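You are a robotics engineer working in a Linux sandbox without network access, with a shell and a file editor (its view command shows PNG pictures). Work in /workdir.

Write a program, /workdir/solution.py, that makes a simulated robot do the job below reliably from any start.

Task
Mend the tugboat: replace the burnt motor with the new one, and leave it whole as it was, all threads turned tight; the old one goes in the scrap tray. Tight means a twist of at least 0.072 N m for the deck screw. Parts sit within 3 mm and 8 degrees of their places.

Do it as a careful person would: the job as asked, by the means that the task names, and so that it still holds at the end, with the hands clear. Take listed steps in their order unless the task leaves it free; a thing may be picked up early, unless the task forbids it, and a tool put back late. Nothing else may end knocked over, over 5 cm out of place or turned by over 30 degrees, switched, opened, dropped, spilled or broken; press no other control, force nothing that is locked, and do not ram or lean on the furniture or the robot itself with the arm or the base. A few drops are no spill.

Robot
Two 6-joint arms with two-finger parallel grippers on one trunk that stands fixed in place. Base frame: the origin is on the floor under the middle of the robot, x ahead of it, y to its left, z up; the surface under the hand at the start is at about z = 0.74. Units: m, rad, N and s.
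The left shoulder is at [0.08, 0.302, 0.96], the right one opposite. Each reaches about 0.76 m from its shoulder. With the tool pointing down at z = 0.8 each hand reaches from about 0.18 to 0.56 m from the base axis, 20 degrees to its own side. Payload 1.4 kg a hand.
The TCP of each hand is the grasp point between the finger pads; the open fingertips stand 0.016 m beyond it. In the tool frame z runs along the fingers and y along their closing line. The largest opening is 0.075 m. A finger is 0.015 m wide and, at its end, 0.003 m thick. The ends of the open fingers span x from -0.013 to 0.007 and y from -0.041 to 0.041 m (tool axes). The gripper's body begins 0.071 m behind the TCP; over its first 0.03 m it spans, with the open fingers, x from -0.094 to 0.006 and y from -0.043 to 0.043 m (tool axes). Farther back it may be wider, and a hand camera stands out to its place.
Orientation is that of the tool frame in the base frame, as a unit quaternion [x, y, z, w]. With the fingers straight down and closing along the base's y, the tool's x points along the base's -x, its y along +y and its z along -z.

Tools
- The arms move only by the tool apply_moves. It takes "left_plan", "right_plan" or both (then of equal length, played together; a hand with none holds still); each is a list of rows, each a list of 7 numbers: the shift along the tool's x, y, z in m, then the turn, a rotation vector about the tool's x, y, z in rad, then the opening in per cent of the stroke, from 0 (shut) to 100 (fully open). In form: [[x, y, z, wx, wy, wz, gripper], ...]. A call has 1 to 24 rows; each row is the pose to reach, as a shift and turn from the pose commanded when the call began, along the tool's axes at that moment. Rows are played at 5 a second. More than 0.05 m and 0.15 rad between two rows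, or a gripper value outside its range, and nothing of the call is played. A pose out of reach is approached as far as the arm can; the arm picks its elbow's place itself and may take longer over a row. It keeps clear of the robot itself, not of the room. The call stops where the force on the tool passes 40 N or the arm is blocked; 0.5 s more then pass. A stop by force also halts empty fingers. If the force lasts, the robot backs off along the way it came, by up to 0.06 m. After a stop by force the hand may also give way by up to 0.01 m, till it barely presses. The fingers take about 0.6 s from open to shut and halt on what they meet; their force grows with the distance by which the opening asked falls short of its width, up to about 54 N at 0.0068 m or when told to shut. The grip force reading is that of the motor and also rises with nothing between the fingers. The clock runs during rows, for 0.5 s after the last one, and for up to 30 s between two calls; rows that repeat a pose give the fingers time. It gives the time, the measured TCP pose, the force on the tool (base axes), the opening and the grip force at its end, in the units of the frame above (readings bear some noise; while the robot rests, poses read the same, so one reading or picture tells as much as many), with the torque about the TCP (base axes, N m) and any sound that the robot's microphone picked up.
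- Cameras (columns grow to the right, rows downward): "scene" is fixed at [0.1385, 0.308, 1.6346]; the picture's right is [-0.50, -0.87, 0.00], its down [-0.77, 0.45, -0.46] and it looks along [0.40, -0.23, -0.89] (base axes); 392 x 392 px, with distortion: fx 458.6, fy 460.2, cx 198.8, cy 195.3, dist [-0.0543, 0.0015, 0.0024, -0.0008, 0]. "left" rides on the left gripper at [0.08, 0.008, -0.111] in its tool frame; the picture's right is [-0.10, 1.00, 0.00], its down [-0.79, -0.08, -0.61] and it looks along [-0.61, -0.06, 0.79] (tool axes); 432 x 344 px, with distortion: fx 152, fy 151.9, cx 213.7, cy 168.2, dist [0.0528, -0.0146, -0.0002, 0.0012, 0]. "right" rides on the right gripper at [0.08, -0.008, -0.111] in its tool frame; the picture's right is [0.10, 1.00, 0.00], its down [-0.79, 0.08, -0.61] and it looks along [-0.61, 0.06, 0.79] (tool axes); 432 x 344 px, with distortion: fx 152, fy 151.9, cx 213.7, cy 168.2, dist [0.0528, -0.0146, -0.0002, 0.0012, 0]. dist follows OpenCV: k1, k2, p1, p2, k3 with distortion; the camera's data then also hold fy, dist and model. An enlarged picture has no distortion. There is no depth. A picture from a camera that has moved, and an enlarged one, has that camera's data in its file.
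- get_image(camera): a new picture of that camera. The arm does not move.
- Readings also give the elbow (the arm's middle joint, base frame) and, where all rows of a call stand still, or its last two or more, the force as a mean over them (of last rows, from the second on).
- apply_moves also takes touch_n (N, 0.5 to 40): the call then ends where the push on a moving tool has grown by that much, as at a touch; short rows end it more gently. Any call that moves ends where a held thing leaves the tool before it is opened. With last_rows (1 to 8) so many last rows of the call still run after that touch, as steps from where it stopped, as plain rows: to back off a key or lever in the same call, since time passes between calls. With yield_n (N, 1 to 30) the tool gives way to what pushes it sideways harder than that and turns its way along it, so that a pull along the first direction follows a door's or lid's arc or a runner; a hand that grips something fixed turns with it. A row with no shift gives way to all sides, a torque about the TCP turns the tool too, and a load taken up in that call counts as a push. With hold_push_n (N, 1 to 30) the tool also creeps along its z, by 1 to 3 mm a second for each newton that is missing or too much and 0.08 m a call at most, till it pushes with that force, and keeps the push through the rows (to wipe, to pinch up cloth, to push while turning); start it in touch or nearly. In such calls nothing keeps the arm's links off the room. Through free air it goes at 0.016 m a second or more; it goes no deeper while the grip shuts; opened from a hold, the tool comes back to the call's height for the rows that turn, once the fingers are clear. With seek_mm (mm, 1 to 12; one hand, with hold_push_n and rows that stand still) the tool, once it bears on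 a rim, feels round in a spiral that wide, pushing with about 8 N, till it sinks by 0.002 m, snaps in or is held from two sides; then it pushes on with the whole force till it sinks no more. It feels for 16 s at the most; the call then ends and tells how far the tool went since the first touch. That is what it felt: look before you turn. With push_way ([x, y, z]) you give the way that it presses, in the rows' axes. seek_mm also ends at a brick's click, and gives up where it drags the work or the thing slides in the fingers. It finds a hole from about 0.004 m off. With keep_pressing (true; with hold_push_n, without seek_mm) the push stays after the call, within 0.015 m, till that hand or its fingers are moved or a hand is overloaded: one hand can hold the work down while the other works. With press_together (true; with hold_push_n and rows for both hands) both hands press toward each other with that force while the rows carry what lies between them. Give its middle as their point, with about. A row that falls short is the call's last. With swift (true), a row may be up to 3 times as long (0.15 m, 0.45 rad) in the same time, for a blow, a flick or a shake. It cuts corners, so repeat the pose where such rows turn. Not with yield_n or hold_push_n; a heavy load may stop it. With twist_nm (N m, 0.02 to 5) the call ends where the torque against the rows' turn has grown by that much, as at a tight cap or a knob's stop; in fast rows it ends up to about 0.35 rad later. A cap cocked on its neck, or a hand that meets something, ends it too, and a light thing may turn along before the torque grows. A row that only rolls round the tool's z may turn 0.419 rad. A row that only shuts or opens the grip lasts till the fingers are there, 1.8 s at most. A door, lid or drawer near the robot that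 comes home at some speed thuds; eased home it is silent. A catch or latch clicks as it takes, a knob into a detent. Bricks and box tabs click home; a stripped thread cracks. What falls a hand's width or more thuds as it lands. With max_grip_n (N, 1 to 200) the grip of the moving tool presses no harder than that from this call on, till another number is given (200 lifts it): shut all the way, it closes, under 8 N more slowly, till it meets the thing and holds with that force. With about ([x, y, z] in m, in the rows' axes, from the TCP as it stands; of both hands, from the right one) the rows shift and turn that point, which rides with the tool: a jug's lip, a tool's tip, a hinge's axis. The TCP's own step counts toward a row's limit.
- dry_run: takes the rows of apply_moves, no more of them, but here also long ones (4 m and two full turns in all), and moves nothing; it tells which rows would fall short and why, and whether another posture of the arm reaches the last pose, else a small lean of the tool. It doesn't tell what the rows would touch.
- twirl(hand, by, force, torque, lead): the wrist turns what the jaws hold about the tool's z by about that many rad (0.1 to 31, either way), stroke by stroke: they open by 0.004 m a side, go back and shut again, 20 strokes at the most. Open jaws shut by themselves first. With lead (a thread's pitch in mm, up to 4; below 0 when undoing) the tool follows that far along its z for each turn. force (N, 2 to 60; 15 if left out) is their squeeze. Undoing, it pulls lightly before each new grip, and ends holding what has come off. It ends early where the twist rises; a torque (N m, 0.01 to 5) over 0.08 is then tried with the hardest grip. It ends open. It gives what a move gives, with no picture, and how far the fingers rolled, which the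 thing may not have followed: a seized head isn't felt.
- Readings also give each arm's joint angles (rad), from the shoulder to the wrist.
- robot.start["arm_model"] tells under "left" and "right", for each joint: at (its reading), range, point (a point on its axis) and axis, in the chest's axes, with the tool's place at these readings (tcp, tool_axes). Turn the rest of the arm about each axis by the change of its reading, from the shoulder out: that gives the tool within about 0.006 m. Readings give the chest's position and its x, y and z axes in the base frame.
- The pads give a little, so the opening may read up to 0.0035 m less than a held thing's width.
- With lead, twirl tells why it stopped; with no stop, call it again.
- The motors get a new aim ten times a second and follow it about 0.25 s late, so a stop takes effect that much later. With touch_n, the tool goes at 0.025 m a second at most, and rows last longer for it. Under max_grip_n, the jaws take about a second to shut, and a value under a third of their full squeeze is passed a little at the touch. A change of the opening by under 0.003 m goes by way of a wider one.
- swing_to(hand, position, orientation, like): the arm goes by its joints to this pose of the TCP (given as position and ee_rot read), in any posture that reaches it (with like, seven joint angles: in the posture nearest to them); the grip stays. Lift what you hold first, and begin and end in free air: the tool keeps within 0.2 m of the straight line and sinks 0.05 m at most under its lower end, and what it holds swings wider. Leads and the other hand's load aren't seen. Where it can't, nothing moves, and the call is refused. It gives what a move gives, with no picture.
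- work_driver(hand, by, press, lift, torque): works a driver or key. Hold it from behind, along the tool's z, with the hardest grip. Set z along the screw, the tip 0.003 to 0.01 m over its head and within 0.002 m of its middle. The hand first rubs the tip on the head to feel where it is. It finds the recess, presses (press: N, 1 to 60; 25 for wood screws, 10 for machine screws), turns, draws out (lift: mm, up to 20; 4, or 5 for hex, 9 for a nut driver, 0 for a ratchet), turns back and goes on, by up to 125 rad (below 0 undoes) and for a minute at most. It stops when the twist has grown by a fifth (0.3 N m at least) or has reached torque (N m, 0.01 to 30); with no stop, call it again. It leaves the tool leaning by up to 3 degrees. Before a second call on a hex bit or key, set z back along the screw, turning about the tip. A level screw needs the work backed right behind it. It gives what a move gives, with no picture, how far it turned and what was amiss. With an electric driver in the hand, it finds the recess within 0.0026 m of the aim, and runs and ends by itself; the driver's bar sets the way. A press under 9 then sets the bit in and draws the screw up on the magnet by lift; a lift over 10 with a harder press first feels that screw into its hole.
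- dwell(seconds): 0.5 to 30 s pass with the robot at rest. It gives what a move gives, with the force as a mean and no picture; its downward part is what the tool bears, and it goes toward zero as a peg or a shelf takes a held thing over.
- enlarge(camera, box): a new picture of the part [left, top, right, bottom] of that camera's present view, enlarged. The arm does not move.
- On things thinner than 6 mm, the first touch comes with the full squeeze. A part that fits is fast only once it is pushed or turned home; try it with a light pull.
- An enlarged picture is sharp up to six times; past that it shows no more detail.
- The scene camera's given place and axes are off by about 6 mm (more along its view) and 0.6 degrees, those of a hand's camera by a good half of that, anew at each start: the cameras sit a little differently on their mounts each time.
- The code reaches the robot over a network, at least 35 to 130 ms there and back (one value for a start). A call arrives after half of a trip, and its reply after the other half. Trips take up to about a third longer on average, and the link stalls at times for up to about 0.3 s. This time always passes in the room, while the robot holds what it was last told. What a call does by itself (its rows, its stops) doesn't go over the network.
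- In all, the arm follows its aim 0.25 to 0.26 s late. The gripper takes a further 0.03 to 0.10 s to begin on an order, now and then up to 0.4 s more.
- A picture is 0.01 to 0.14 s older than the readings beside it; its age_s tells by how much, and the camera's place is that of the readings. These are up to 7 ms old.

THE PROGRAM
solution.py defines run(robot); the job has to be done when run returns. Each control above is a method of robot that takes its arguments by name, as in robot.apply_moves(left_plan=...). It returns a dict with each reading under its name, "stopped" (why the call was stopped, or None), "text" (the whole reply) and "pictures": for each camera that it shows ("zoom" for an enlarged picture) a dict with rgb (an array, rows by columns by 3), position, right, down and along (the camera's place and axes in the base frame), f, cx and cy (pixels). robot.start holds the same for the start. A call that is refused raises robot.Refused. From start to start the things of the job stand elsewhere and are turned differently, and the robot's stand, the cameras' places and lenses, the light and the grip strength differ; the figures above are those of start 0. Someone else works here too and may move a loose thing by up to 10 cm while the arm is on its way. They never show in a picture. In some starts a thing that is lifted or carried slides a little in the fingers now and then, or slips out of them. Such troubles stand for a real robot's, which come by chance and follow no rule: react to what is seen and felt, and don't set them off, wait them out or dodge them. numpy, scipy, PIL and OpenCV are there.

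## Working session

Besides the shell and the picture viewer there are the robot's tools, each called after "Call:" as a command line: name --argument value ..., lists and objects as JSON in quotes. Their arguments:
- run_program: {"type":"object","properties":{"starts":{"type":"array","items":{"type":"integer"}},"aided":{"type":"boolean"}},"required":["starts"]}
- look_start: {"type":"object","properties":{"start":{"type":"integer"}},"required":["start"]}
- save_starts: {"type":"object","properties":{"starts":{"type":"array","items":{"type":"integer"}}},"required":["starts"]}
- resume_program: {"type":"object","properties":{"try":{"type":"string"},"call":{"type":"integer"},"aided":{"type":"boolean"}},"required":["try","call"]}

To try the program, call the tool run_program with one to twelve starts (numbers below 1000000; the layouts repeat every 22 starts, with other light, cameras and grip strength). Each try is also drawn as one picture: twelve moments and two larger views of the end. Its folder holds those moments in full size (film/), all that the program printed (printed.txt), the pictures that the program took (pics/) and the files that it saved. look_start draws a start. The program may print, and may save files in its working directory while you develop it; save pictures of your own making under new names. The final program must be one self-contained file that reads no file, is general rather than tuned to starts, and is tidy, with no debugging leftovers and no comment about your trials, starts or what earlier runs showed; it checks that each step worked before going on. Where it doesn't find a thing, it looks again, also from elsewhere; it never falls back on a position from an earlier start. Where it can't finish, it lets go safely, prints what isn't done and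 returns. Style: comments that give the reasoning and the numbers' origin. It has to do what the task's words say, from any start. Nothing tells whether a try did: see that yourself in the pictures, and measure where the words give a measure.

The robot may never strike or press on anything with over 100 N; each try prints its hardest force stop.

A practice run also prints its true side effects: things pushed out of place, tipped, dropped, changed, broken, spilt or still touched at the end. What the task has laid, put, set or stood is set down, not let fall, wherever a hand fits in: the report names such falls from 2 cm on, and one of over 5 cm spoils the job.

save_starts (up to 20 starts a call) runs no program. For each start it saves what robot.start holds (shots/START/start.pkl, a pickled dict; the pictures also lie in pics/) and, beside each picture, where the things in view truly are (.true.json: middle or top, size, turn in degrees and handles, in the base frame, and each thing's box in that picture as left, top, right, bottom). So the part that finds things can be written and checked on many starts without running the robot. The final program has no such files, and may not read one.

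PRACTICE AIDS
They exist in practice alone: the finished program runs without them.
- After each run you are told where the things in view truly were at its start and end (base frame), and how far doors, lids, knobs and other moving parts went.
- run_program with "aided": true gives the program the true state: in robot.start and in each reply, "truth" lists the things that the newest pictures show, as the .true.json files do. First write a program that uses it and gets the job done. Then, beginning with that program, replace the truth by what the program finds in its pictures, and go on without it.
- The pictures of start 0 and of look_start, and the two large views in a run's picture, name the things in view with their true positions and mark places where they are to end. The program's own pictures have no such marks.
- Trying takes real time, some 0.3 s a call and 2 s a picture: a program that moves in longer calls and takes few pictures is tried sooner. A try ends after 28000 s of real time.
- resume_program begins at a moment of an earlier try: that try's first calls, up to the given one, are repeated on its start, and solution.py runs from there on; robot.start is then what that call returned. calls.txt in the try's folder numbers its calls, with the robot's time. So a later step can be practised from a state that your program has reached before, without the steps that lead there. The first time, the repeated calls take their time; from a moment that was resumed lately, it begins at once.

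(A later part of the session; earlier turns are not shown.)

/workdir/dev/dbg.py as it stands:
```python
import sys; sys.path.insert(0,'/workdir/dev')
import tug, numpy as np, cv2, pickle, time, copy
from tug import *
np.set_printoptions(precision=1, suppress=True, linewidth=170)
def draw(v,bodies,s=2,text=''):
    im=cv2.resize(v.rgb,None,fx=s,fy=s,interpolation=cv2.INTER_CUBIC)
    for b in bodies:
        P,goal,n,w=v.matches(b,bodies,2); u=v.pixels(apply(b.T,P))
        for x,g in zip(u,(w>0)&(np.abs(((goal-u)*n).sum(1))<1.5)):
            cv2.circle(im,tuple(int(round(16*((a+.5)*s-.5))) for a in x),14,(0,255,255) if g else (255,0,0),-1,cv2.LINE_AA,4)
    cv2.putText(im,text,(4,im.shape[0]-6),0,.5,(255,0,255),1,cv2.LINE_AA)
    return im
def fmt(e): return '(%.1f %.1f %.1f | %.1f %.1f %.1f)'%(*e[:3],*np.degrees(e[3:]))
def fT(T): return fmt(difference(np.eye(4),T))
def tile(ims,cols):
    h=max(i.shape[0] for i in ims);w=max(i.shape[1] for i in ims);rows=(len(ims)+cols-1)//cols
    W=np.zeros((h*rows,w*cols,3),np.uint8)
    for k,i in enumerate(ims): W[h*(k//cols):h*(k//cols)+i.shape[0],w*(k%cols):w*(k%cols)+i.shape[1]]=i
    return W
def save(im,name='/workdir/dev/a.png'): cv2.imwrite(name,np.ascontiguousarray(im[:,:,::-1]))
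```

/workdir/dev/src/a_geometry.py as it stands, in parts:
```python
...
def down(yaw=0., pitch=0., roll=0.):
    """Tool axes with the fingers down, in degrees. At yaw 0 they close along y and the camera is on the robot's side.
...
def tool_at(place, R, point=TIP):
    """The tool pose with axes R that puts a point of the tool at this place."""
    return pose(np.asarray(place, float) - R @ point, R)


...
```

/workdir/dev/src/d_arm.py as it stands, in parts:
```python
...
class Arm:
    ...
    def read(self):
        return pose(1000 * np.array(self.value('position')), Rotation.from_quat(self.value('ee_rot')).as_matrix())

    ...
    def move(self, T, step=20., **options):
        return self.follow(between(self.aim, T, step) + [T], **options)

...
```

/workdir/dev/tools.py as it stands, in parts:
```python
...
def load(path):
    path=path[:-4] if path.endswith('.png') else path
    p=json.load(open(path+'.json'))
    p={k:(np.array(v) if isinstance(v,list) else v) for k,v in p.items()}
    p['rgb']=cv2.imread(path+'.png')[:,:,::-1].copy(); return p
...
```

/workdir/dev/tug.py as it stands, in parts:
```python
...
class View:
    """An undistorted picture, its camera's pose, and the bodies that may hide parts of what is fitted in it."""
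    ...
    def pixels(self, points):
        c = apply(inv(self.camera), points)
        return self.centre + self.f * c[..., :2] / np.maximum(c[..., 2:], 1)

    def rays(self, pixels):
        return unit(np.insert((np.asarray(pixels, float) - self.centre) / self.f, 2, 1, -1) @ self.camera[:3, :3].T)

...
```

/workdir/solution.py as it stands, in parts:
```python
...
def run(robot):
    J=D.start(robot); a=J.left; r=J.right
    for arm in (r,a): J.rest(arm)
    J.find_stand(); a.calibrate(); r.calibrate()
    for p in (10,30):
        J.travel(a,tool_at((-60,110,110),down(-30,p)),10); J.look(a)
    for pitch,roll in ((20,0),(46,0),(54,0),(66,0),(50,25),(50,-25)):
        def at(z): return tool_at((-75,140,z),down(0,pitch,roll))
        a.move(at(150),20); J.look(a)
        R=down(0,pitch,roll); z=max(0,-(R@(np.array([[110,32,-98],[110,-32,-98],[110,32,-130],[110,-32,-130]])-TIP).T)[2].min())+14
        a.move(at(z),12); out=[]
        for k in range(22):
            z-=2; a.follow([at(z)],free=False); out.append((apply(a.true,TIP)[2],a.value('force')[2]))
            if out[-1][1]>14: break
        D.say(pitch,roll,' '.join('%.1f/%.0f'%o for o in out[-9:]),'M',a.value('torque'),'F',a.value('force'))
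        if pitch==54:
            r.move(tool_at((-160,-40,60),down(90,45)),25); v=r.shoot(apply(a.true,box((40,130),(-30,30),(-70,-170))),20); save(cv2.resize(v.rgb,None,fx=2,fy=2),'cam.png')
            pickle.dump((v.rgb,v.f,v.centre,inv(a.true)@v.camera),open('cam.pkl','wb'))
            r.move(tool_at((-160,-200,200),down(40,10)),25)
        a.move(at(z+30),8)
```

View /workdir/runs/033_start6/cam.png

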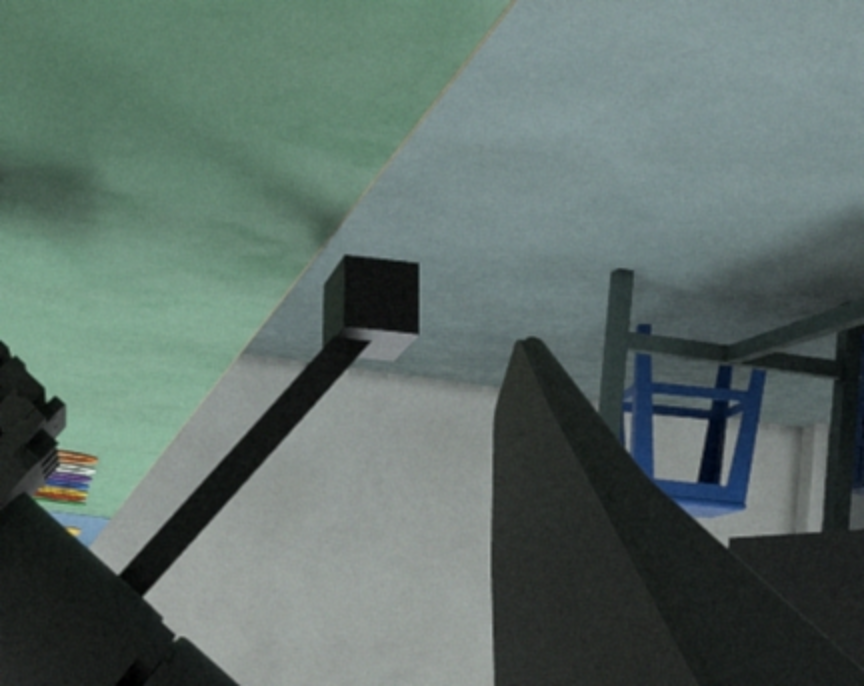

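```bash
cd /workdir; python3 - <<'EOF'
s=open('solution.py').read()
s=s.replace("((20,0),(46,0),(54,0),(66,0),(50,25),(50,-25))","((44,0),(54,0),(66,0),(50,25),(50,-25))").replace("tool_at((-75,140,z),down(0,pitch,roll))","tool_at((-95,50,z),down(-75,pitch,roll))").replace("R=down(0,pitch,roll)","R=down(-75,pitch,roll)")
a=s.index("        if pitch==54"); b=s.index("        a.move(at(z+30)")
s=s[:a]+s[b:]
open('solution.py','w').write(s)
EOF
cd dev; cat > t.py <<'EOF'
from dbg import *
rgb,f,c,cam=pickle.load(open('/workdir/runs/033_start6/cam.pkl','rb'))
v=View(dict(rgb=rgb,f=f,cx=c[0],cy=c[1]),cam)
print(cam[:3,3],f, v.pixels(np.array([[80,8,-111.]]))*2)
for u in ((345,256),(419,263),(419,333),(343,326),(325,285),(324,345),(398,359),(130,585)):
    r=v.rays(np.array(u)/2)
    print(u,[ (cam[:3,3]+r*(y-cam[1,3])/r[1]).round(0) for y in (-6,8,22)])
EOF
python3 t.py
```

```text
[ -29.9 -322.8 -100.1] 618.7 [[368.5 359.5]]
(345, 256) [array([ 93.,  -6., -88.]), array([ 99.,   8., -88.]), array([104.,  22., -87.])]
(419, 263) [array([ 105.,   -6., -105.]), array([ 111.,    8., -105.]), array([ 117.,   22., -105.])]
(419, 333) [array([  90.,   -6., -116.]), array([  95.,    8., -117.]), array([ 100.,   22., -118.])]
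(343, 326) [array([  78.,   -6., -100.]), array([  83.,    8., -100.]), array([  88.,   22., -100.])]
(325, 285) [array([ 84.,  -6., -89.]), array([ 89.,   8., -89.]), array([ 94.,  22., -88.])]
(324, 345) [array([ 71.,  -6., -99.]), array([ 75.,   8., -99.]), array([ 80.,  22., -99.])]
(398, 359) [array([  81.,   -6., -117.]), array([  85.,    8., -117.]), array([  90.,   22., -118.])]
(130, 585) [array([ -11.,   -6., -100.]), array([ -10.,    8., -100.]), array([  -9.,   22., -100.])]
```

Call:
run_program --starts '[6]'

```text
start 6: the program crashed; ended at 85 s after 76 calls; force stops 0; side effects: none; picture: runs/034_start6/film.png
truly, at the start (base frame, m): tugboat hull middle [0.565, 0.176, 0.775], turned -90.0 degrees; new motor middle [0.481, 0.088, 0.748], turned -73.0 degrees; boat deck middle [0.565, 0.176, 0.805], turned -90.0 degrees; wheelhouse middle [0.565, 0.154, 0.808], turned -90.0 degrees; scrap tray top [0.555, -0.072, 0.744], turned -87.0 degrees; cross screwdriver middle [0.423, -0.049, 0.755], turned -110.0 degrees; scrap tray middle [0.555, -0.072, 0.752], turned -87.0 degrees
truly, at the end (base frame, m): tugboat hull middle [0.565, 0.176, 0.775], turned -90.0 degrees; new motor middle [0.481, 0.088, 0.748], turned -73.0 degrees; boat deck middle [0.565, 0.176, 0.805], turned -90.0 degrees; deck screw middle [0.574, 0.246, 0.789], turned -90.0 degrees; wheelhouse middle [0.565, 0.154, 0.808], turned -90.0 degrees; scrap tray top [0.555, -0.072, 0.744], turned -87.0 degrees; screw tray middle [0.675, 0.38, 0.746], turned -90.0 degrees; cross screwdriver middle [0.423, -0.049, 0.755], turned -110.0 degrees; scrap tray middle [0.555, -0.072, 0.752], turned -87.0 degrees; tugboat leaflet middle [0.853, 0.229, 0.873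], turned -96.0 degrees
44 0 10.7/3 9.2/4 8.2/4 5.7/4 4.6/5 4.2/11 4.0/14 3.4/17 M [0.16, -0.11, 0.03] F [-8.3, 5.2, 17.0]
54 0 12.8/3 10.7/2 8.9/3 7.0/4 5.6/5 5.2/8 5.2/10 4.9/13 4.6/16 M [0.28, -0.1, -0.1] F [-9.2, 5.3, 15.5]
66 0 47.6/3 44.9/4 43.4/3 41.9/4 40.2/3 37.6/4 36.6/5 36.1/9 35.6/15 M [1.75, 0.61, 0.08] F [-4.0, -0.9, 15.2]
Traceback (most recent call last):
  File "solution.py", line 12, in run
    a.move(at(150),20); J.look(a)
    ~~~~~~^^^^^^^^^^^^
  File "/workdir/dev/devrun.py", line 35, in g
    r=f(s,*a,**k); after(s,r,*a,**k); return r
  File "/workdir/dev/tug.py", line 668, in move
    return self.follow(between(self.aim, T, step) + [T], **options)
           ~~~~~~~~~~~^^^^^^^^^^^^^^^^^^^^^^^^^^^^^^^^^^^^^^^^^^^^^
  File "/workdir/dev/tug.py", line 640, in follow
    raise Failed(f'the {self.name} arm does not reach')
tug.Failed: the left arm does not reach
```

```bash
cd /workdir; ls dev dev/src; wc -l dev/src/*; cat dev/src/a_geometry.py dev/src/b_shapes.py
```

```text
dev:
__pycache__
a.png
build.sh
dbg.py
devrun.py
fin.pkl
hand.py
lib.py
m0.png
m1.png
models.py
mont.py
offline.py
plan_test.py
reach.py
shape.py
src
t.py
tools.py
tug.py
vis.py

dev/src:
a_geometry.py
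b_shapes.py
c_vision.py
d_arm.py
e_bench.py
f_parts.py
g_job.py
  110 dev/src/a_geometry.py
  167 dev/src/b_shapes.py
  207 dev/src/c_vision.py
  270 dev/src/d_arm.py
  246 dev/src/e_bench.py
  303 dev/src/f_parts.py
   99 dev/src/g_job.py
 1402 total
"""Replace the burnt motor of the toy tugboat.

The left hand does the work and the right one holds the hull down while snap fits are pulled. The screwdriver stays
where it is: upright it would need the hand some 0.2 m above the boat, where the arm does not reach that far, and the
screw heads stand proud enough for the fingers. The loosened screws stay in their holes and travel with the deck.

Lengths are in mm. Places are given in the stand's frame: origin on the table under the middle of the boat, y towards
the stern, z up. The joint readings are several mm and degrees off, so each hand keeps measuring its true pose by
fitting the edges of the stand and the boat in its own pictures. The parts' sizes were measured in such pictures.
"""
from itertools import product

import cv2
import numpy as np
from scipy.interpolate import CubicSpline
from scipy.optimize import least_squares
from scipy.spatial import ConvexHull
from scipy.spatial.transform import Rotation


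class Failed(Exception):
    """A step could not be done; the text says what is wrong."""


class Slipped(Failed):
    """A part has left the fingers."""


# ---------------------------------------------------------------------------------------------------------- geometry

UP = np.array([0., 0., 1.])
TIP = np.array([0., 0., 15.5])  # middle of the fingertips' ends, in the tool frame


def unit(v):
    return v / (np.linalg.norm(v, axis=-1, keepdims=True) + 1e-12)


def rot(v):
    return cv2.Rodrigues(np.asarray(v, float))[0]


def rotvec(R):
    return Rotation.from_matrix(R[:3, :3]).as_rotvec()


def pose(p=(0, 0, 0), R=np.eye(3)):
    T = np.eye(4)
    T[:3, :3], T[:3, 3] = R, p
    return T


def level(x=0., y=0., z=0., yaw=0.):
    """Pose of an upright thing; yaw in degrees."""
    return pose((x, y, z), rot(UP * np.radians(yaw)))


def heading(T):
    """Yaw of an upright thing, in degrees."""
    return np.degrees(np.arctan2(T[1, 0], T[0, 0]))


def inv(T):
    return pose(-T[:3, :3].T @ T[:3, 3], T[:3, :3].T)


def apply(T, points):
    return np.asarray(points, float) @ T[:3, :3].T + T[:3, 3]


def raised(T, dz):
    return level(z=dz) @ T


def difference(A, B):
    """Shift and turn that take pose A to pose B, in the axes that both are given in."""
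    return np.r_[B[:3, 3] - A[:3, 3], rotvec(B[:3, :3] @ A[:3, :3].T)]


def nudged(T, change):
    return pose(T[:3, 3] + change[:3], rot(change[3:]) @ T[:3, :3])


def between(A, B, step, turn=0.1):
    """Poses on the straight way from A (left out) to B, at most step mm and turn rad apart."""
    change = difference(A, B)
    n = int(np.ceil(max(1e-6, np.linalg.norm(change[:3]) / step, np.linalg.norm(change[3:]) / turn)))
    return [nudged(A, change * k / n) for k in range(1, n + 1)]


def down(yaw=0., pitch=0., roll=0.):
    """Tool axes with the fingers down, in degrees. At yaw 0 they close along y and the camera is on the robot's side.

    Pitch leans the hand towards its camera and keeps the pads upright; roll leans it along the closing line.
    """
    yaw, pitch, roll = np.radians([yaw, pitch, roll])
    return rot(UP * yaw) @ np.diag([-1., 1., -1.]) @ rot([0, -pitch, 0]) @ rot([roll, 0, 0])


def tool_at(place, R, point=TIP):
    """The tool pose with axes R that puts a point of the tool at this place."""
    return pose(np.asarray(place, float) - R @ point, R)


def miss(A, B):
    """How far apart two poses are, in mm and degrees."""
    change = difference(A, B)
    return np.linalg.norm(change[:3]), np.degrees(np.linalg.norm(change[3:]))


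# ------------------------------------------------------------------------------------------------ shapes of the parts
# An edge point is a row of 12 numbers: its place, the direction along the edge, the direction out of the part, and
# weights on red, green and blue whose sum drops from the part to what lies beside it.

WOOD, METAL, WHITE, GREY_ON_RED = (1, -.3, 0), (-.5, -.5, 1), (0, 0, 1), (-1, .5, .5)
BLUE, YELLOW, DARK, GREY_ON_GREEN = (-1, -.3, .8), (.5, .7, -1), (-.4, -.6, -.2), (1.2, -1.6, .9)


def edge(places, along, out, colour):
    return np.hstack([np.broadcast_to(np.asarray(a, float), np.shape(places)) for a in (places, along, out, colour)])


def loop(corners, step):
    """Evenly spaced points round a closed polygon, and the direction of the side that each lies on."""
    sides = np.roll(corners, -1, 0) - corners
    ends = np.cumsum(np.linalg.norm(sides, axis=1))
    n = max(8, int(ends[-1] / step))
    s = (np.arange(n) + .5) / n * ends[-1]
    k = np.searchsorted(ends, s)
    along = unit(sides[k])
    return corners[k] + sides[k] - along * (ends[k] - s)[:, None], along


def contour(corners, colour, step=3., inward=False):
    """Edge round a level polygon, given anticlockwise."""
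    places, along = loop(corners, step)
    return edge(places, along, np.cross(along, UP) * (-1 if inward else 1), colour)


def circle(x, y, z, radius, n=24):
    a = np.arange(n) * 2 * np.pi / n
    return np.c_[x + radius * np.cos(a), y + radius * np.sin(a), np.full(n, z)]


def oblong(half_x, half_y, z):
    return np.array([[half_x, -half_y, z], [half_x, half_y, z], [-half_x, half_y, z], [-half_x, -half_y, z]], float)


def box(xs, ys, zs):
    return np.array(list(product(xs, ys, zs)), float)


def post(x, y, radius, bottom, top):
    return np.r_[circle(x, y, bottom, radius), circle(x, y, top, radius)]


def gunwale(z, offset=0.):
    """The boat's outline seen from above: the middle of its 2.4 mm wide rim, moved outward by offset."""
    y = [-88, -84.5, -75.5, -65.5, -55, -48, -40, -30, 0, 30, 55, 65.5, 70.5, 75.5, 80.5, 84.5, 86.5, 88]
    x = [0, 5.1, 11.6, 17.8, 23.5, 26, 27.6, 28.5, 29.1, 29.1, 28.8, 27.9, 26.7, 24, 19.1, 13.6, 9.1, 0]
    knots = np.c_[x + [-a for a in x[-2::-1]], y + y[-2::-1]]
    s = np.r_[0, np.cumsum(np.linalg.norm(np.diff(knots, axis=0), axis=1))]
    spline = CubicSpline(s, knots, bc_type='periodic')
    s = np.linspace(0, s[-1], 96, endpoint=False)
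    return np.c_[spline(s) + offset * unit(spline(s, 1))[:, ::-1] * [1, -1], np.full(len(s), z)]


class Solid:
    """A convex piece of a part. It hides what is behind it; given a colour, its silhouette counts as an edge."""

    def __init__(self, corners, colour=None, step=1.5):
        hull = ConvexHull(corners)
        self.corners, self.planes = corners[hull.vertices], np.unique(hull.equations.round(3), axis=0)
        self.colour, self.step = colour, step

    def crossing(self, points, eye, grow):
        """Where the lines from the points (0) to the eye (1) enter the solid, and whether they meet it at all."""
        slope = (eye - points) @ self.planes[:, :3].T + 1e-9
        s = (grow - points @ self.planes[:, :3].T - self.planes[:, 3]) / slope
        enter = np.where(slope < 0, s, -np.inf).max(1)
        return enter, enter < np.where(slope > 0, s, np.inf).min(1)

    def silhouette(self, eye):
        rays = self.corners - eye
        axes = np.linalg.svd(rays.mean(0)[None])[2]
        picture = 1000 * rays @ axes[1:].T / (rays @ axes[:1].T)
        places, along = loop(self.corners[cv2.convexHull(picture.astype('f4'), returnPoints=False)[:, 0]], self.step)
        out = unit(np.cross(along, places - eye))
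        out *= np.sign(((places - self.corners.mean(0)) * out).sum(1))[:, None]
        return edge(places, along, out, self.colour)


class Shape:
    def __init__(self, edges=(), solids=()):
        self.fixed, self.solids = np.vstack([np.zeros((0, 12)), *edges]), list(solids)
        self.corners = np.vstack([self.fixed[:, :3]] + [s.corners for s in self.solids])

    def edges(self, eye):
        found = [self.fixed]
        for solid in self.solids:
            if solid.colour:
                e = solid.silhouette(eye)
                for other in self.solids:  # where two pieces of one colour overlap, no edge shows
                    if other is not solid and other.colour == solid.colour:
                        e = e[~other.crossing(e[:, :3] + .8 * e[:, 6:9], eye, 0)[1]]
                found.append(e)
        return np.vstack(found)

    def hides(self, points, eye, grow):
        hidden = np.zeros(len(points), bool)
        for solid in self.solids:
            enter, met = solid.crossing(points, eye, grow)
            hidden |= met & (enter > 0) & (enter < 1)
        return hidden


def motor_shape(can, ends):
    """Origin in the middle of the body, shaft along y: a 20 mm can with flats 15 mm apart, a cap and a coupling."""
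    def along_y(section, *ys):
        return np.vstack([np.c_[section[:, 0], np.full(len(section), y), section[:, 1]] for y in ys])
    section = np.clip(circle(0, 0, 0, 10), -10, [10, 7.5, 0]).clip([-10, -7.5, 0])
    return Shape(solids=[Solid(along_y(section, -13, -9), ends), Solid(along_y(section, -13, 13), can),
                         Solid(along_y(circle(0, 0, 0, 2.5), 16, 24), ends, 1.)])


def hand_shape(gap):
    """The fingers, gap apart, and the gripper's body, in the tool frame."""
    def line(a, b, out, n, start, end):
        return edge(a + np.linspace(start, end, n)[:, None] * (b - a), unit(b - a), out, DARK)
    edges, solids = [], [Solid(box((-94, 8), (-gap / 2 - 32, gap / 2 + 32), (-110, -48)))]
    for side in (1, -1):
        back, front = (np.array(p) * [1, side, 1] + [0, side * gap / 2, 0] for p in (
            [[6, 2.8, 15.5], [6, 7.6, -11.3], [6, 12.8, -24], [6, 30, -50]],
            [[6, 0, 15.5], [-6.4, 0, 15.5], [-26.9, .5, -9], [-70, 0, -50], [6, 0, -50]]))
        edges += [line(back[0], back[1], (0, side, 0), 14, .1, .9), line(back[1], back[2], (0, side, 0), 14, .1, 1),
                  line(front[0], back[0], UP, 4, .3, .6), line(front[0], front[1], (0, -side, 0), 8, .25, .85),
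                  line(front[1], front[2], (0, -side, 0), 14, .15, 1)]
        solids.append(Solid(np.r_[back[[0, 1, 3]], front]))
    return Shape(edges, solids)


def hand_points(gap):
    """The corners of the fingers, the gripper's body, the camera and the wrist, in the tool frame."""
    fingers = [(x, side * (gap / 2 + thick * k), z) for k in (0, 1) for side in (1, -1) for x, thick, z in (
        (6, 3, 15.5), (-6, 3, 15.5), (6, 5, 3), (-16, 5, 3), (6, 8, -10), (-27, 8, -10), (6, 15, -30),
        (-38, 11, -20), (-49, 15, -30), (-60, 22, -40), (6, 30, -50), (-70, 30, -50))]
    return np.r_[fingers, box(np.linspace(-100, 12, 5), np.linspace(-50, 50, 5), (-66, -110)),
                 box((54, 88, 122), (-32, 0, 32), (-88, -152)), box((-95, 10), (-50, 50), (-170, -240))]


SCREWS = {'aft': (9, 70), 'fore': (-5, -35)}
FUNNEL = (0, 22)
STAND = Shape([contour(oblong(42, 116, 8), WOOD, 4)]
              + [contour(circle(x, y, 8.5, 3.4), METAL, 1.7) for x, y in product((-34, 34), (-109, 109))],
              [Solid(box((-42, 42), (-116, 116), (0, 8)))])
HULL_BODY = Solid(np.r_[gunwale(48, 1.2)[::3], gunwale(8)[::3] * [.9, .87, 1]])
CLOSED_HULL = Shape(solids=[HULL_BODY])
OPEN_HULL = Shape([contour(gunwale(48, -1.2), GREY_ON_RED, 4, inward=True)]
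                  + [contour(circle(x, y, 48, 5.4), (0, 1, -.5), 2) for x, y in SCREWS.values()],
                  [HULL_BODY, Solid(post(0, -12, 2.5, 48, 63))])
# The other parts have their origins on their undersides; HOME says where these lie in the hull.
DECK = Shape([contour(gunwale(12, 1.2), WHITE, 5), contour(gunwale(12, -1.2), WHITE, 5, inward=True)],
             [Solid(np.r_[gunwale(4, 1.2)[::3], gunwale(7, 1.2)[::3]]), Solid(box((-20, 20), (-50, 50), (0, 4))),
              Solid(post(*FUNNEL, 10, 7, 34)), Solid(post(*FUNNEL, 10, 34, 42), (-1, 0, 0), 2)])
WHEELHOUSE = Shape(solids=[Solid(box((-20, 20), (-27, 27), (31.5, 33)), BLUE, 2.5),
                           Solid(box((-18, 18), (-25, 25), (0, 31)))])
CLIP = Shape(solids=[Solid(box(xs, (-5, 5), zs), YELLOW)
                     for xs, zs in (((-13.4, 13.4), (15.5, 18)), ((-13.4, -10.6), (0, 16)), ((10.6, 13.4), (0, 16)))])
NEW_MOTOR, BURNT_MOTOR = motor_shape(GREY_ON_GREEN, WHITE), motor_shape((-1, -.6, 0), None)
TRAY = Shape(solids=[Solid(np.r_[oblong(60, 44, 25), oblong(54, 50, 25), oblong(50, 40, 0)], DARK, 4)])
TRAY_FLOOR = oblong(48, 38, 4)
SHAPES = {'deck': DECK, 'wheelhouse': WHEELHOUSE, 'clip': CLIP, 'new motor': NEW_MOTOR, 'burnt motor': BURNT_MOTOR,
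          'scrap tray': TRAY}
HOME = {'deck': level(0, 0, 44), 'wheelhouse': level(0, -22, 51), 'clip': level(0, 30, 24),
        'new motor': level(0, 28, 31.5), 'burnt motor': level(0, 28, 31.5)}
```

```bash
cd /workdir; cat dev/src/c_vision.py
```

```text
# ------------------------------------------------------------------------------------------------------------ vision

class Body:
    """A shape at a pose, with how far (3 x mm, 3 x rad, in its own axes) a fit may expect it to be from there."""

    def __init__(self, shape, T, spread=0., riders=()):
        self.shape, self.T, self.expected = shape, T.copy(), T.copy()
        self.spread = np.maximum(np.broadcast_to(spread, 6), 1e-6)
        self.riders = [(shape, np.eye(4)), *riders]  # further shapes that are fixed to this one
        self.seen = self.matched = 0

    def edges(self, eye):
        found = []
        for shape, T in self.riders:
            e = shape.edges(apply(inv(self.T @ T), eye))
            found.append(np.c_[apply(T, e[:, :3]), e[:, 3:6] @ T[:3, :3].T, e[:, 6:9] @ T[:3, :3].T, e[:, 9:]])
        return np.vstack(found)

    def hides(self, points, eye, grow):
        back = [(shape, inv(self.T @ T)) for shape, T in self.riders]
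        return np.any([shape.hides(apply(T, points), apply(T, eye), grow) for shape, T in back], axis=0)

    @property
    def share(self):
        """The share of its edge points in view that the last fit laid on colour steps."""
        return self.matched / max(self.seen, 20)


class View:
    """An undistorted picture, its camera's pose, and the bodies that may hide parts of what is fitted in it."""
    PAD = 160  # px; room for the widest slide, turn and zoom together

    def __init__(self, picture, camera, screens=()):
        self.rgb, self.f, self.centre = picture['rgb'], picture['f'], np.array([picture['cx'], picture['cy']])
        self.smooth = cv2.GaussianBlur(self.rgb.astype('f4'), (0, 0), .8)
        self.camera, self.screens, self.maps = camera.copy(), list(screens), {}

    def pixels(self, points):
        c = apply(inv(self.camera), points)
        return self.centre + self.f * c[..., :2] / np.maximum(c[..., 2:], 1)

    def rays(self, pixels):
        return unit(np.insert((np.asarray(pixels, float) - self.centre) / self.f, 2, 1, -1) @ self.camera[:3, :3].T)

    def on_level(self, pixels, z):
        rays = self.rays(pixels)
        return self.camera[:3, 3] + rays * (z - self.camera[2, 3]) / rays[..., 2:]

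    def shows(self, points, bodies=(), grow=-.7):
        u = self.pixels(points)
        shown = (u > 2).all(1) & (u < np.array(self.rgb.shape[1::-1]) - 3).all(1)
        for body in (*bodies, *self.screens):
            shown[shown] = ~body.hides(points[shown], self.camera[:3, 3], grow if body in bodies else max(grow, 1.))
        return shown

    def sample(self, pixels):
        return cv2.remap(self.smooth, pixels.astype('f4'), None, cv2.INTER_LINEAR, borderMode=cv2.BORDER_REPLICATE)

    def outline(self, body, bodies):
        """A body's visible edge points (in its own frame), with their pixels, outward normals and colour weights."""
        e = body.edges(self.camera[:3, 3])
        e = e[self.shows(apply(body.T, e[:, :3]), bodies)]
        u, along, out = (self.pixels(apply(body.T, e[:, :3] + .1 * d)) for d in (0, e[:, 3:6], e[:, 6:9]))
        normal = unit(along - u)[:, ::-1] * [-1, 1]
        return e[:, :3], u, normal * np.where((normal * (out - u)).sum(1) < 0, -1, 1)[:, None], e[:, 9:]

    def matches(self, body, bodies, span):
        """For each edge point the pixel of the nearest clear colour step, and a weight (0 if there is none)."""
        points, u, normal, colour = self.outline(body, bodies)
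        if not len(u):
            return points, u, normal, np.zeros(0)
        across = u[:, None] + np.arange(-span - 3, span + 4)[:, None] * normal[:, None]
        profile = np.mean([self.sample(across + a * normal[:, None, ::-1] * [-1, 1]) for a in (-1, 0, 1)], axis=0)
        f = (profile * colour[:, None]).sum(2)
        step = (f[:, :-4] + 2 * f[:, 1:-3] - 2 * f[:, 3:-1] - f[:, 4:]) / 3
        step /= 60 + .5 * np.percentile(profile.max(2), 75, axis=1)[:, None]  # alike in dim and in bright light
        s, mid, i = np.arange(-span, span + 1), step[:, 1:-1], np.arange(len(u))
        peaks = (mid >= step[:, :-2]) & (mid > step[:, 2:]) & (mid > .05)  # weaker steps are grain or soft shadows
        merit = np.where(peaks, np.sqrt(np.abs(mid)) * np.exp(-.5 * (s / (.8 * span)) ** 2), 0)
        k = merit.argmax(1)
        a, b, c = step[i, k], step[i, k + 1], step[i, k + 2]
        offset = s[k] + np.clip(.5 * (a - c) / np.minimum(a - 2 * b + c, -1e-9), -.5, .5)
        return points, u + normal * offset[:, None], normal, np.where(merit[i, k] > 0, np.clip(b / .15, 0, 1), 0)

    def step_map(self, colour, sector, stride):
        """The picture's steps in one colour and one of 16 directions, widened to the stride and padded for sliding."""
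        key = (*colour, sector, stride)
        if key not in self.maps:
            f, angle = (self.smooth @ colour).astype('f4'), sector * np.pi / 8
            step = -(np.cos(angle) * cv2.Sobel(f, -1, 1, 0) + np.sin(angle) * cv2.Sobel(f, -1, 0, 1)) / 3
            step = (step / (60 + .5 * cv2.blur(self.smooth.max(2), (9, 9))) - .02).clip(0, .15).astype('f4')
            step = cv2.GaussianBlur(cv2.dilate(step, np.ones((stride | 1, stride | 1), 'u1')), (0, 0), .5 + stride / 3)
            self.maps[key] = np.pad(step, self.PAD)
        return self.maps[key]

    def slide(self, bodies, reach, turns=(0,), zooms=(0,)):
        """Slide (by up to reach px), turn and scale the bodies' edges to where most of them lie on colour steps.

        Returns the score, the edge points, their best pixels and the scale.
        """
        found = [self.outline(body, bodies) for body in bodies]
        points = np.vstack([apply(body.T, f[0]) for body, f in zip(bodies, found)])
        u, normal, colour = (np.vstack([f[k] for f in found]) for k in (1, 2, 3))
        best = (0, points, u, 1)
        if len(u) < 10:
            return best
        stride = int(np.clip(reach / 12, 2, 5))
        reach, arm = int(min(reach, 80) / stride) * stride, u - u.mean(0)
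        sectors = np.round(np.arctan2(normal[:, 1], normal[:, 0]) * 8 / np.pi).astype(int) % 16
        maps = [self.step_map(c, sector, stride) for c, sector in zip(colour, sectors)]
        for turn, zoom in product(turns, zooms):
            moved = u + zoom * arm + np.radians(turn) * arm[:, ::-1] * [-1, 1]
            score = sum(m[y - reach:y + reach + 1:stride, x - reach:x + reach + 1:stride]
                        for m, (x, y) in zip(maps, np.round(moved).astype(int) + self.PAD)) / len(u)
            if score.max() > best[0]:
                shift = np.array(np.unravel_index(score.argmax(), score.shape))[::-1] * stride - reach
                best = (score.max(), points, moved + shift, 1 + zoom)
        return best

    def swing_camera(self, bodies, reach, **search):
        """Rough alignment that puts the error down to the camera."""
        score, points, pixels, scale = self.slide(bodies, reach, **search)
        if score:
            self.camera[:3, 3] += (self.camera[:3, 3] - points.mean(0)) * (1 / scale - 1)
            turn = Rotation.align_vectors(unit(points - self.camera[:3, 3]), self.rays(pixels))[0]
            self.camera[:3, :3] = turn.as_matrix() @ self.camera[:3, :3]

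    def place_body(self, body, reach, yaws=(0,)):
        """Rough alignment that moves a body over the table, by up to reach mm, and turns it by one of the yaws."""
        start, best = body.T, (0, body.T)
        reach *= self.f / np.linalg.norm(start[:3, 3] - self.camera[:3, 3])
        for yaw in yaws:
            body.T = start @ level(yaw=yaw)
            score, points, pixels, _ = self.slide([body], reach)
            if score > best[0]:
                best = (score, pose((self.on_level(pixels, points[:, 2:]) - points).mean(0)) @ body.T)
        body.T = body.expected = best[1]

    def fit(self, bodies, prior=None, pivot=None, expected=None, spans=(8, 5, 3, 2, 2)):
        """Move the bodies and the camera until the edges lie on the picture's colour steps (robust Gauss-Newton).

        The camera is taken to be off from the expected pose by a shift of the pivot and a turn about it, with the
        covariance prior; without one it is held. Returns that shift and turn, and their covariance after the fit.
        """
        prior = np.eye(6) * 1e-12 if prior is None else prior
        expected = self.camera if expected is None else expected
        mount = pose(expected[:3, 3] if pivot is None else pivot)
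        lever = inv(mount) @ expected
        change = difference(mount, self.camera @ inv(lever))
        scale = np.concatenate([np.sqrt(np.diag(prior))] + [body.spread for body in bodies])
        stiffness = np.diag(1 / scale ** 2)
        stiffness[:6, :6] = np.linalg.inv(prior)
        for span in spans:
            found = [self.matches(body, bodies, span) for body in bodies]
            for tolerance in np.maximum(1.2, span * np.array([1, .7, .5, .4])):
                offsets = [difference(np.eye(4), inv(body.expected) @ body.T) for body in bodies]
                H, pull = stiffness.copy(), -stiffness @ np.concatenate([change] + offsets)
                for k, (body, (local, goal, normal, weight)) in enumerate(zip(bodies, found), 1):
                    points = apply(body.T, local)
                    c = apply(inv(self.camera), points)
                    error = ((goal - self.pixels(points)) * normal).sum(1)
                    slope = np.c_[normal, -(normal * c[:, :2]).sum(1) / c[:, 2]] * self.f / c[:, 2:]
                    slope = slope @ self.camera[:3, :3].T
                    own = slope @ body.T[:3, :3]
                    J = np.zeros((len(points), len(scale)))
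                    J[:, :6] = -np.c_[slope, np.cross(points - mount[:3, 3] - change[:3], slope)]
                    J[:, 6 * k:6 * k + 6] = np.c_[own, np.cross(local, own)]
                    # Neighbouring points err alike, so each counts as good to 2 px only.
                    w = weight * np.clip(1 - (error / tolerance) ** 2, 0, 1) ** 2 / 2 ** 2
                    H += J.T @ (J * w[:, None])
                    pull += J.T @ (w * error)
                    body.seen, body.matched = len(points), int(((weight > 0) & (np.abs(error) < 1.5)).sum())
                covariance = np.linalg.inv(H * np.outer(scale, scale)) * np.outer(scale, scale)
                move = (covariance @ pull).reshape(-1, 6)
                change = change + move[0]
                self.camera = nudged(mount, change) @ lever
                for body, m in zip(bodies, move[1:]):
                    body.T = body.T @ nudged(np.eye(4), m)
        return change, covariance[:6, :6]


def camera_pose(picture):
    u, _, vt = np.linalg.svd(np.c_[picture['right'], picture['down'], picture['along']])
    return pose(1000 * np.array(picture['position']), u @ vt)


class Lens:
    def __init__(self, link, name):
        picture = link.robot.start['pictures'][name]
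        self.link, self.name, self.pose = link, name, camera_pose(picture)
        self.f, self.centre = picture['f'], np.array([picture['cx'], picture['cy']])
        self.size, self.checked = np.array(picture['rgb'].shape[1::-1], float), False

    def shoot(self, camera, points=None, margin=0., screens=()):
        """An enlarged picture that just holds the points and margin mm round them (without points: all there is)."""
        half, middle = self.size / 2, self.size / 2
        if points is not None:
            c = apply(inv(camera), np.atleast_2d(points))
            depth = np.maximum(c[:, 2:], 30)
            u, pad = self.centre + self.f * c[:, :2] / depth, self.f * margin / depth
            low, high = (u - pad).min(0).clip(0, self.size), (u + pad).max(0).clip(0, self.size)
            half = half * np.clip(((high - low) / self.size).max(), 1 / 6, 1)  # sharp up to six times
            middle = np.clip((low + high) / 2, half, self.size - half)
        reply = self.link.call('enlarge', camera=self.name, box=np.r_[middle - half, middle + half].tolist())
        return View(reply['pictures']['zoom'], camera, screens)
```

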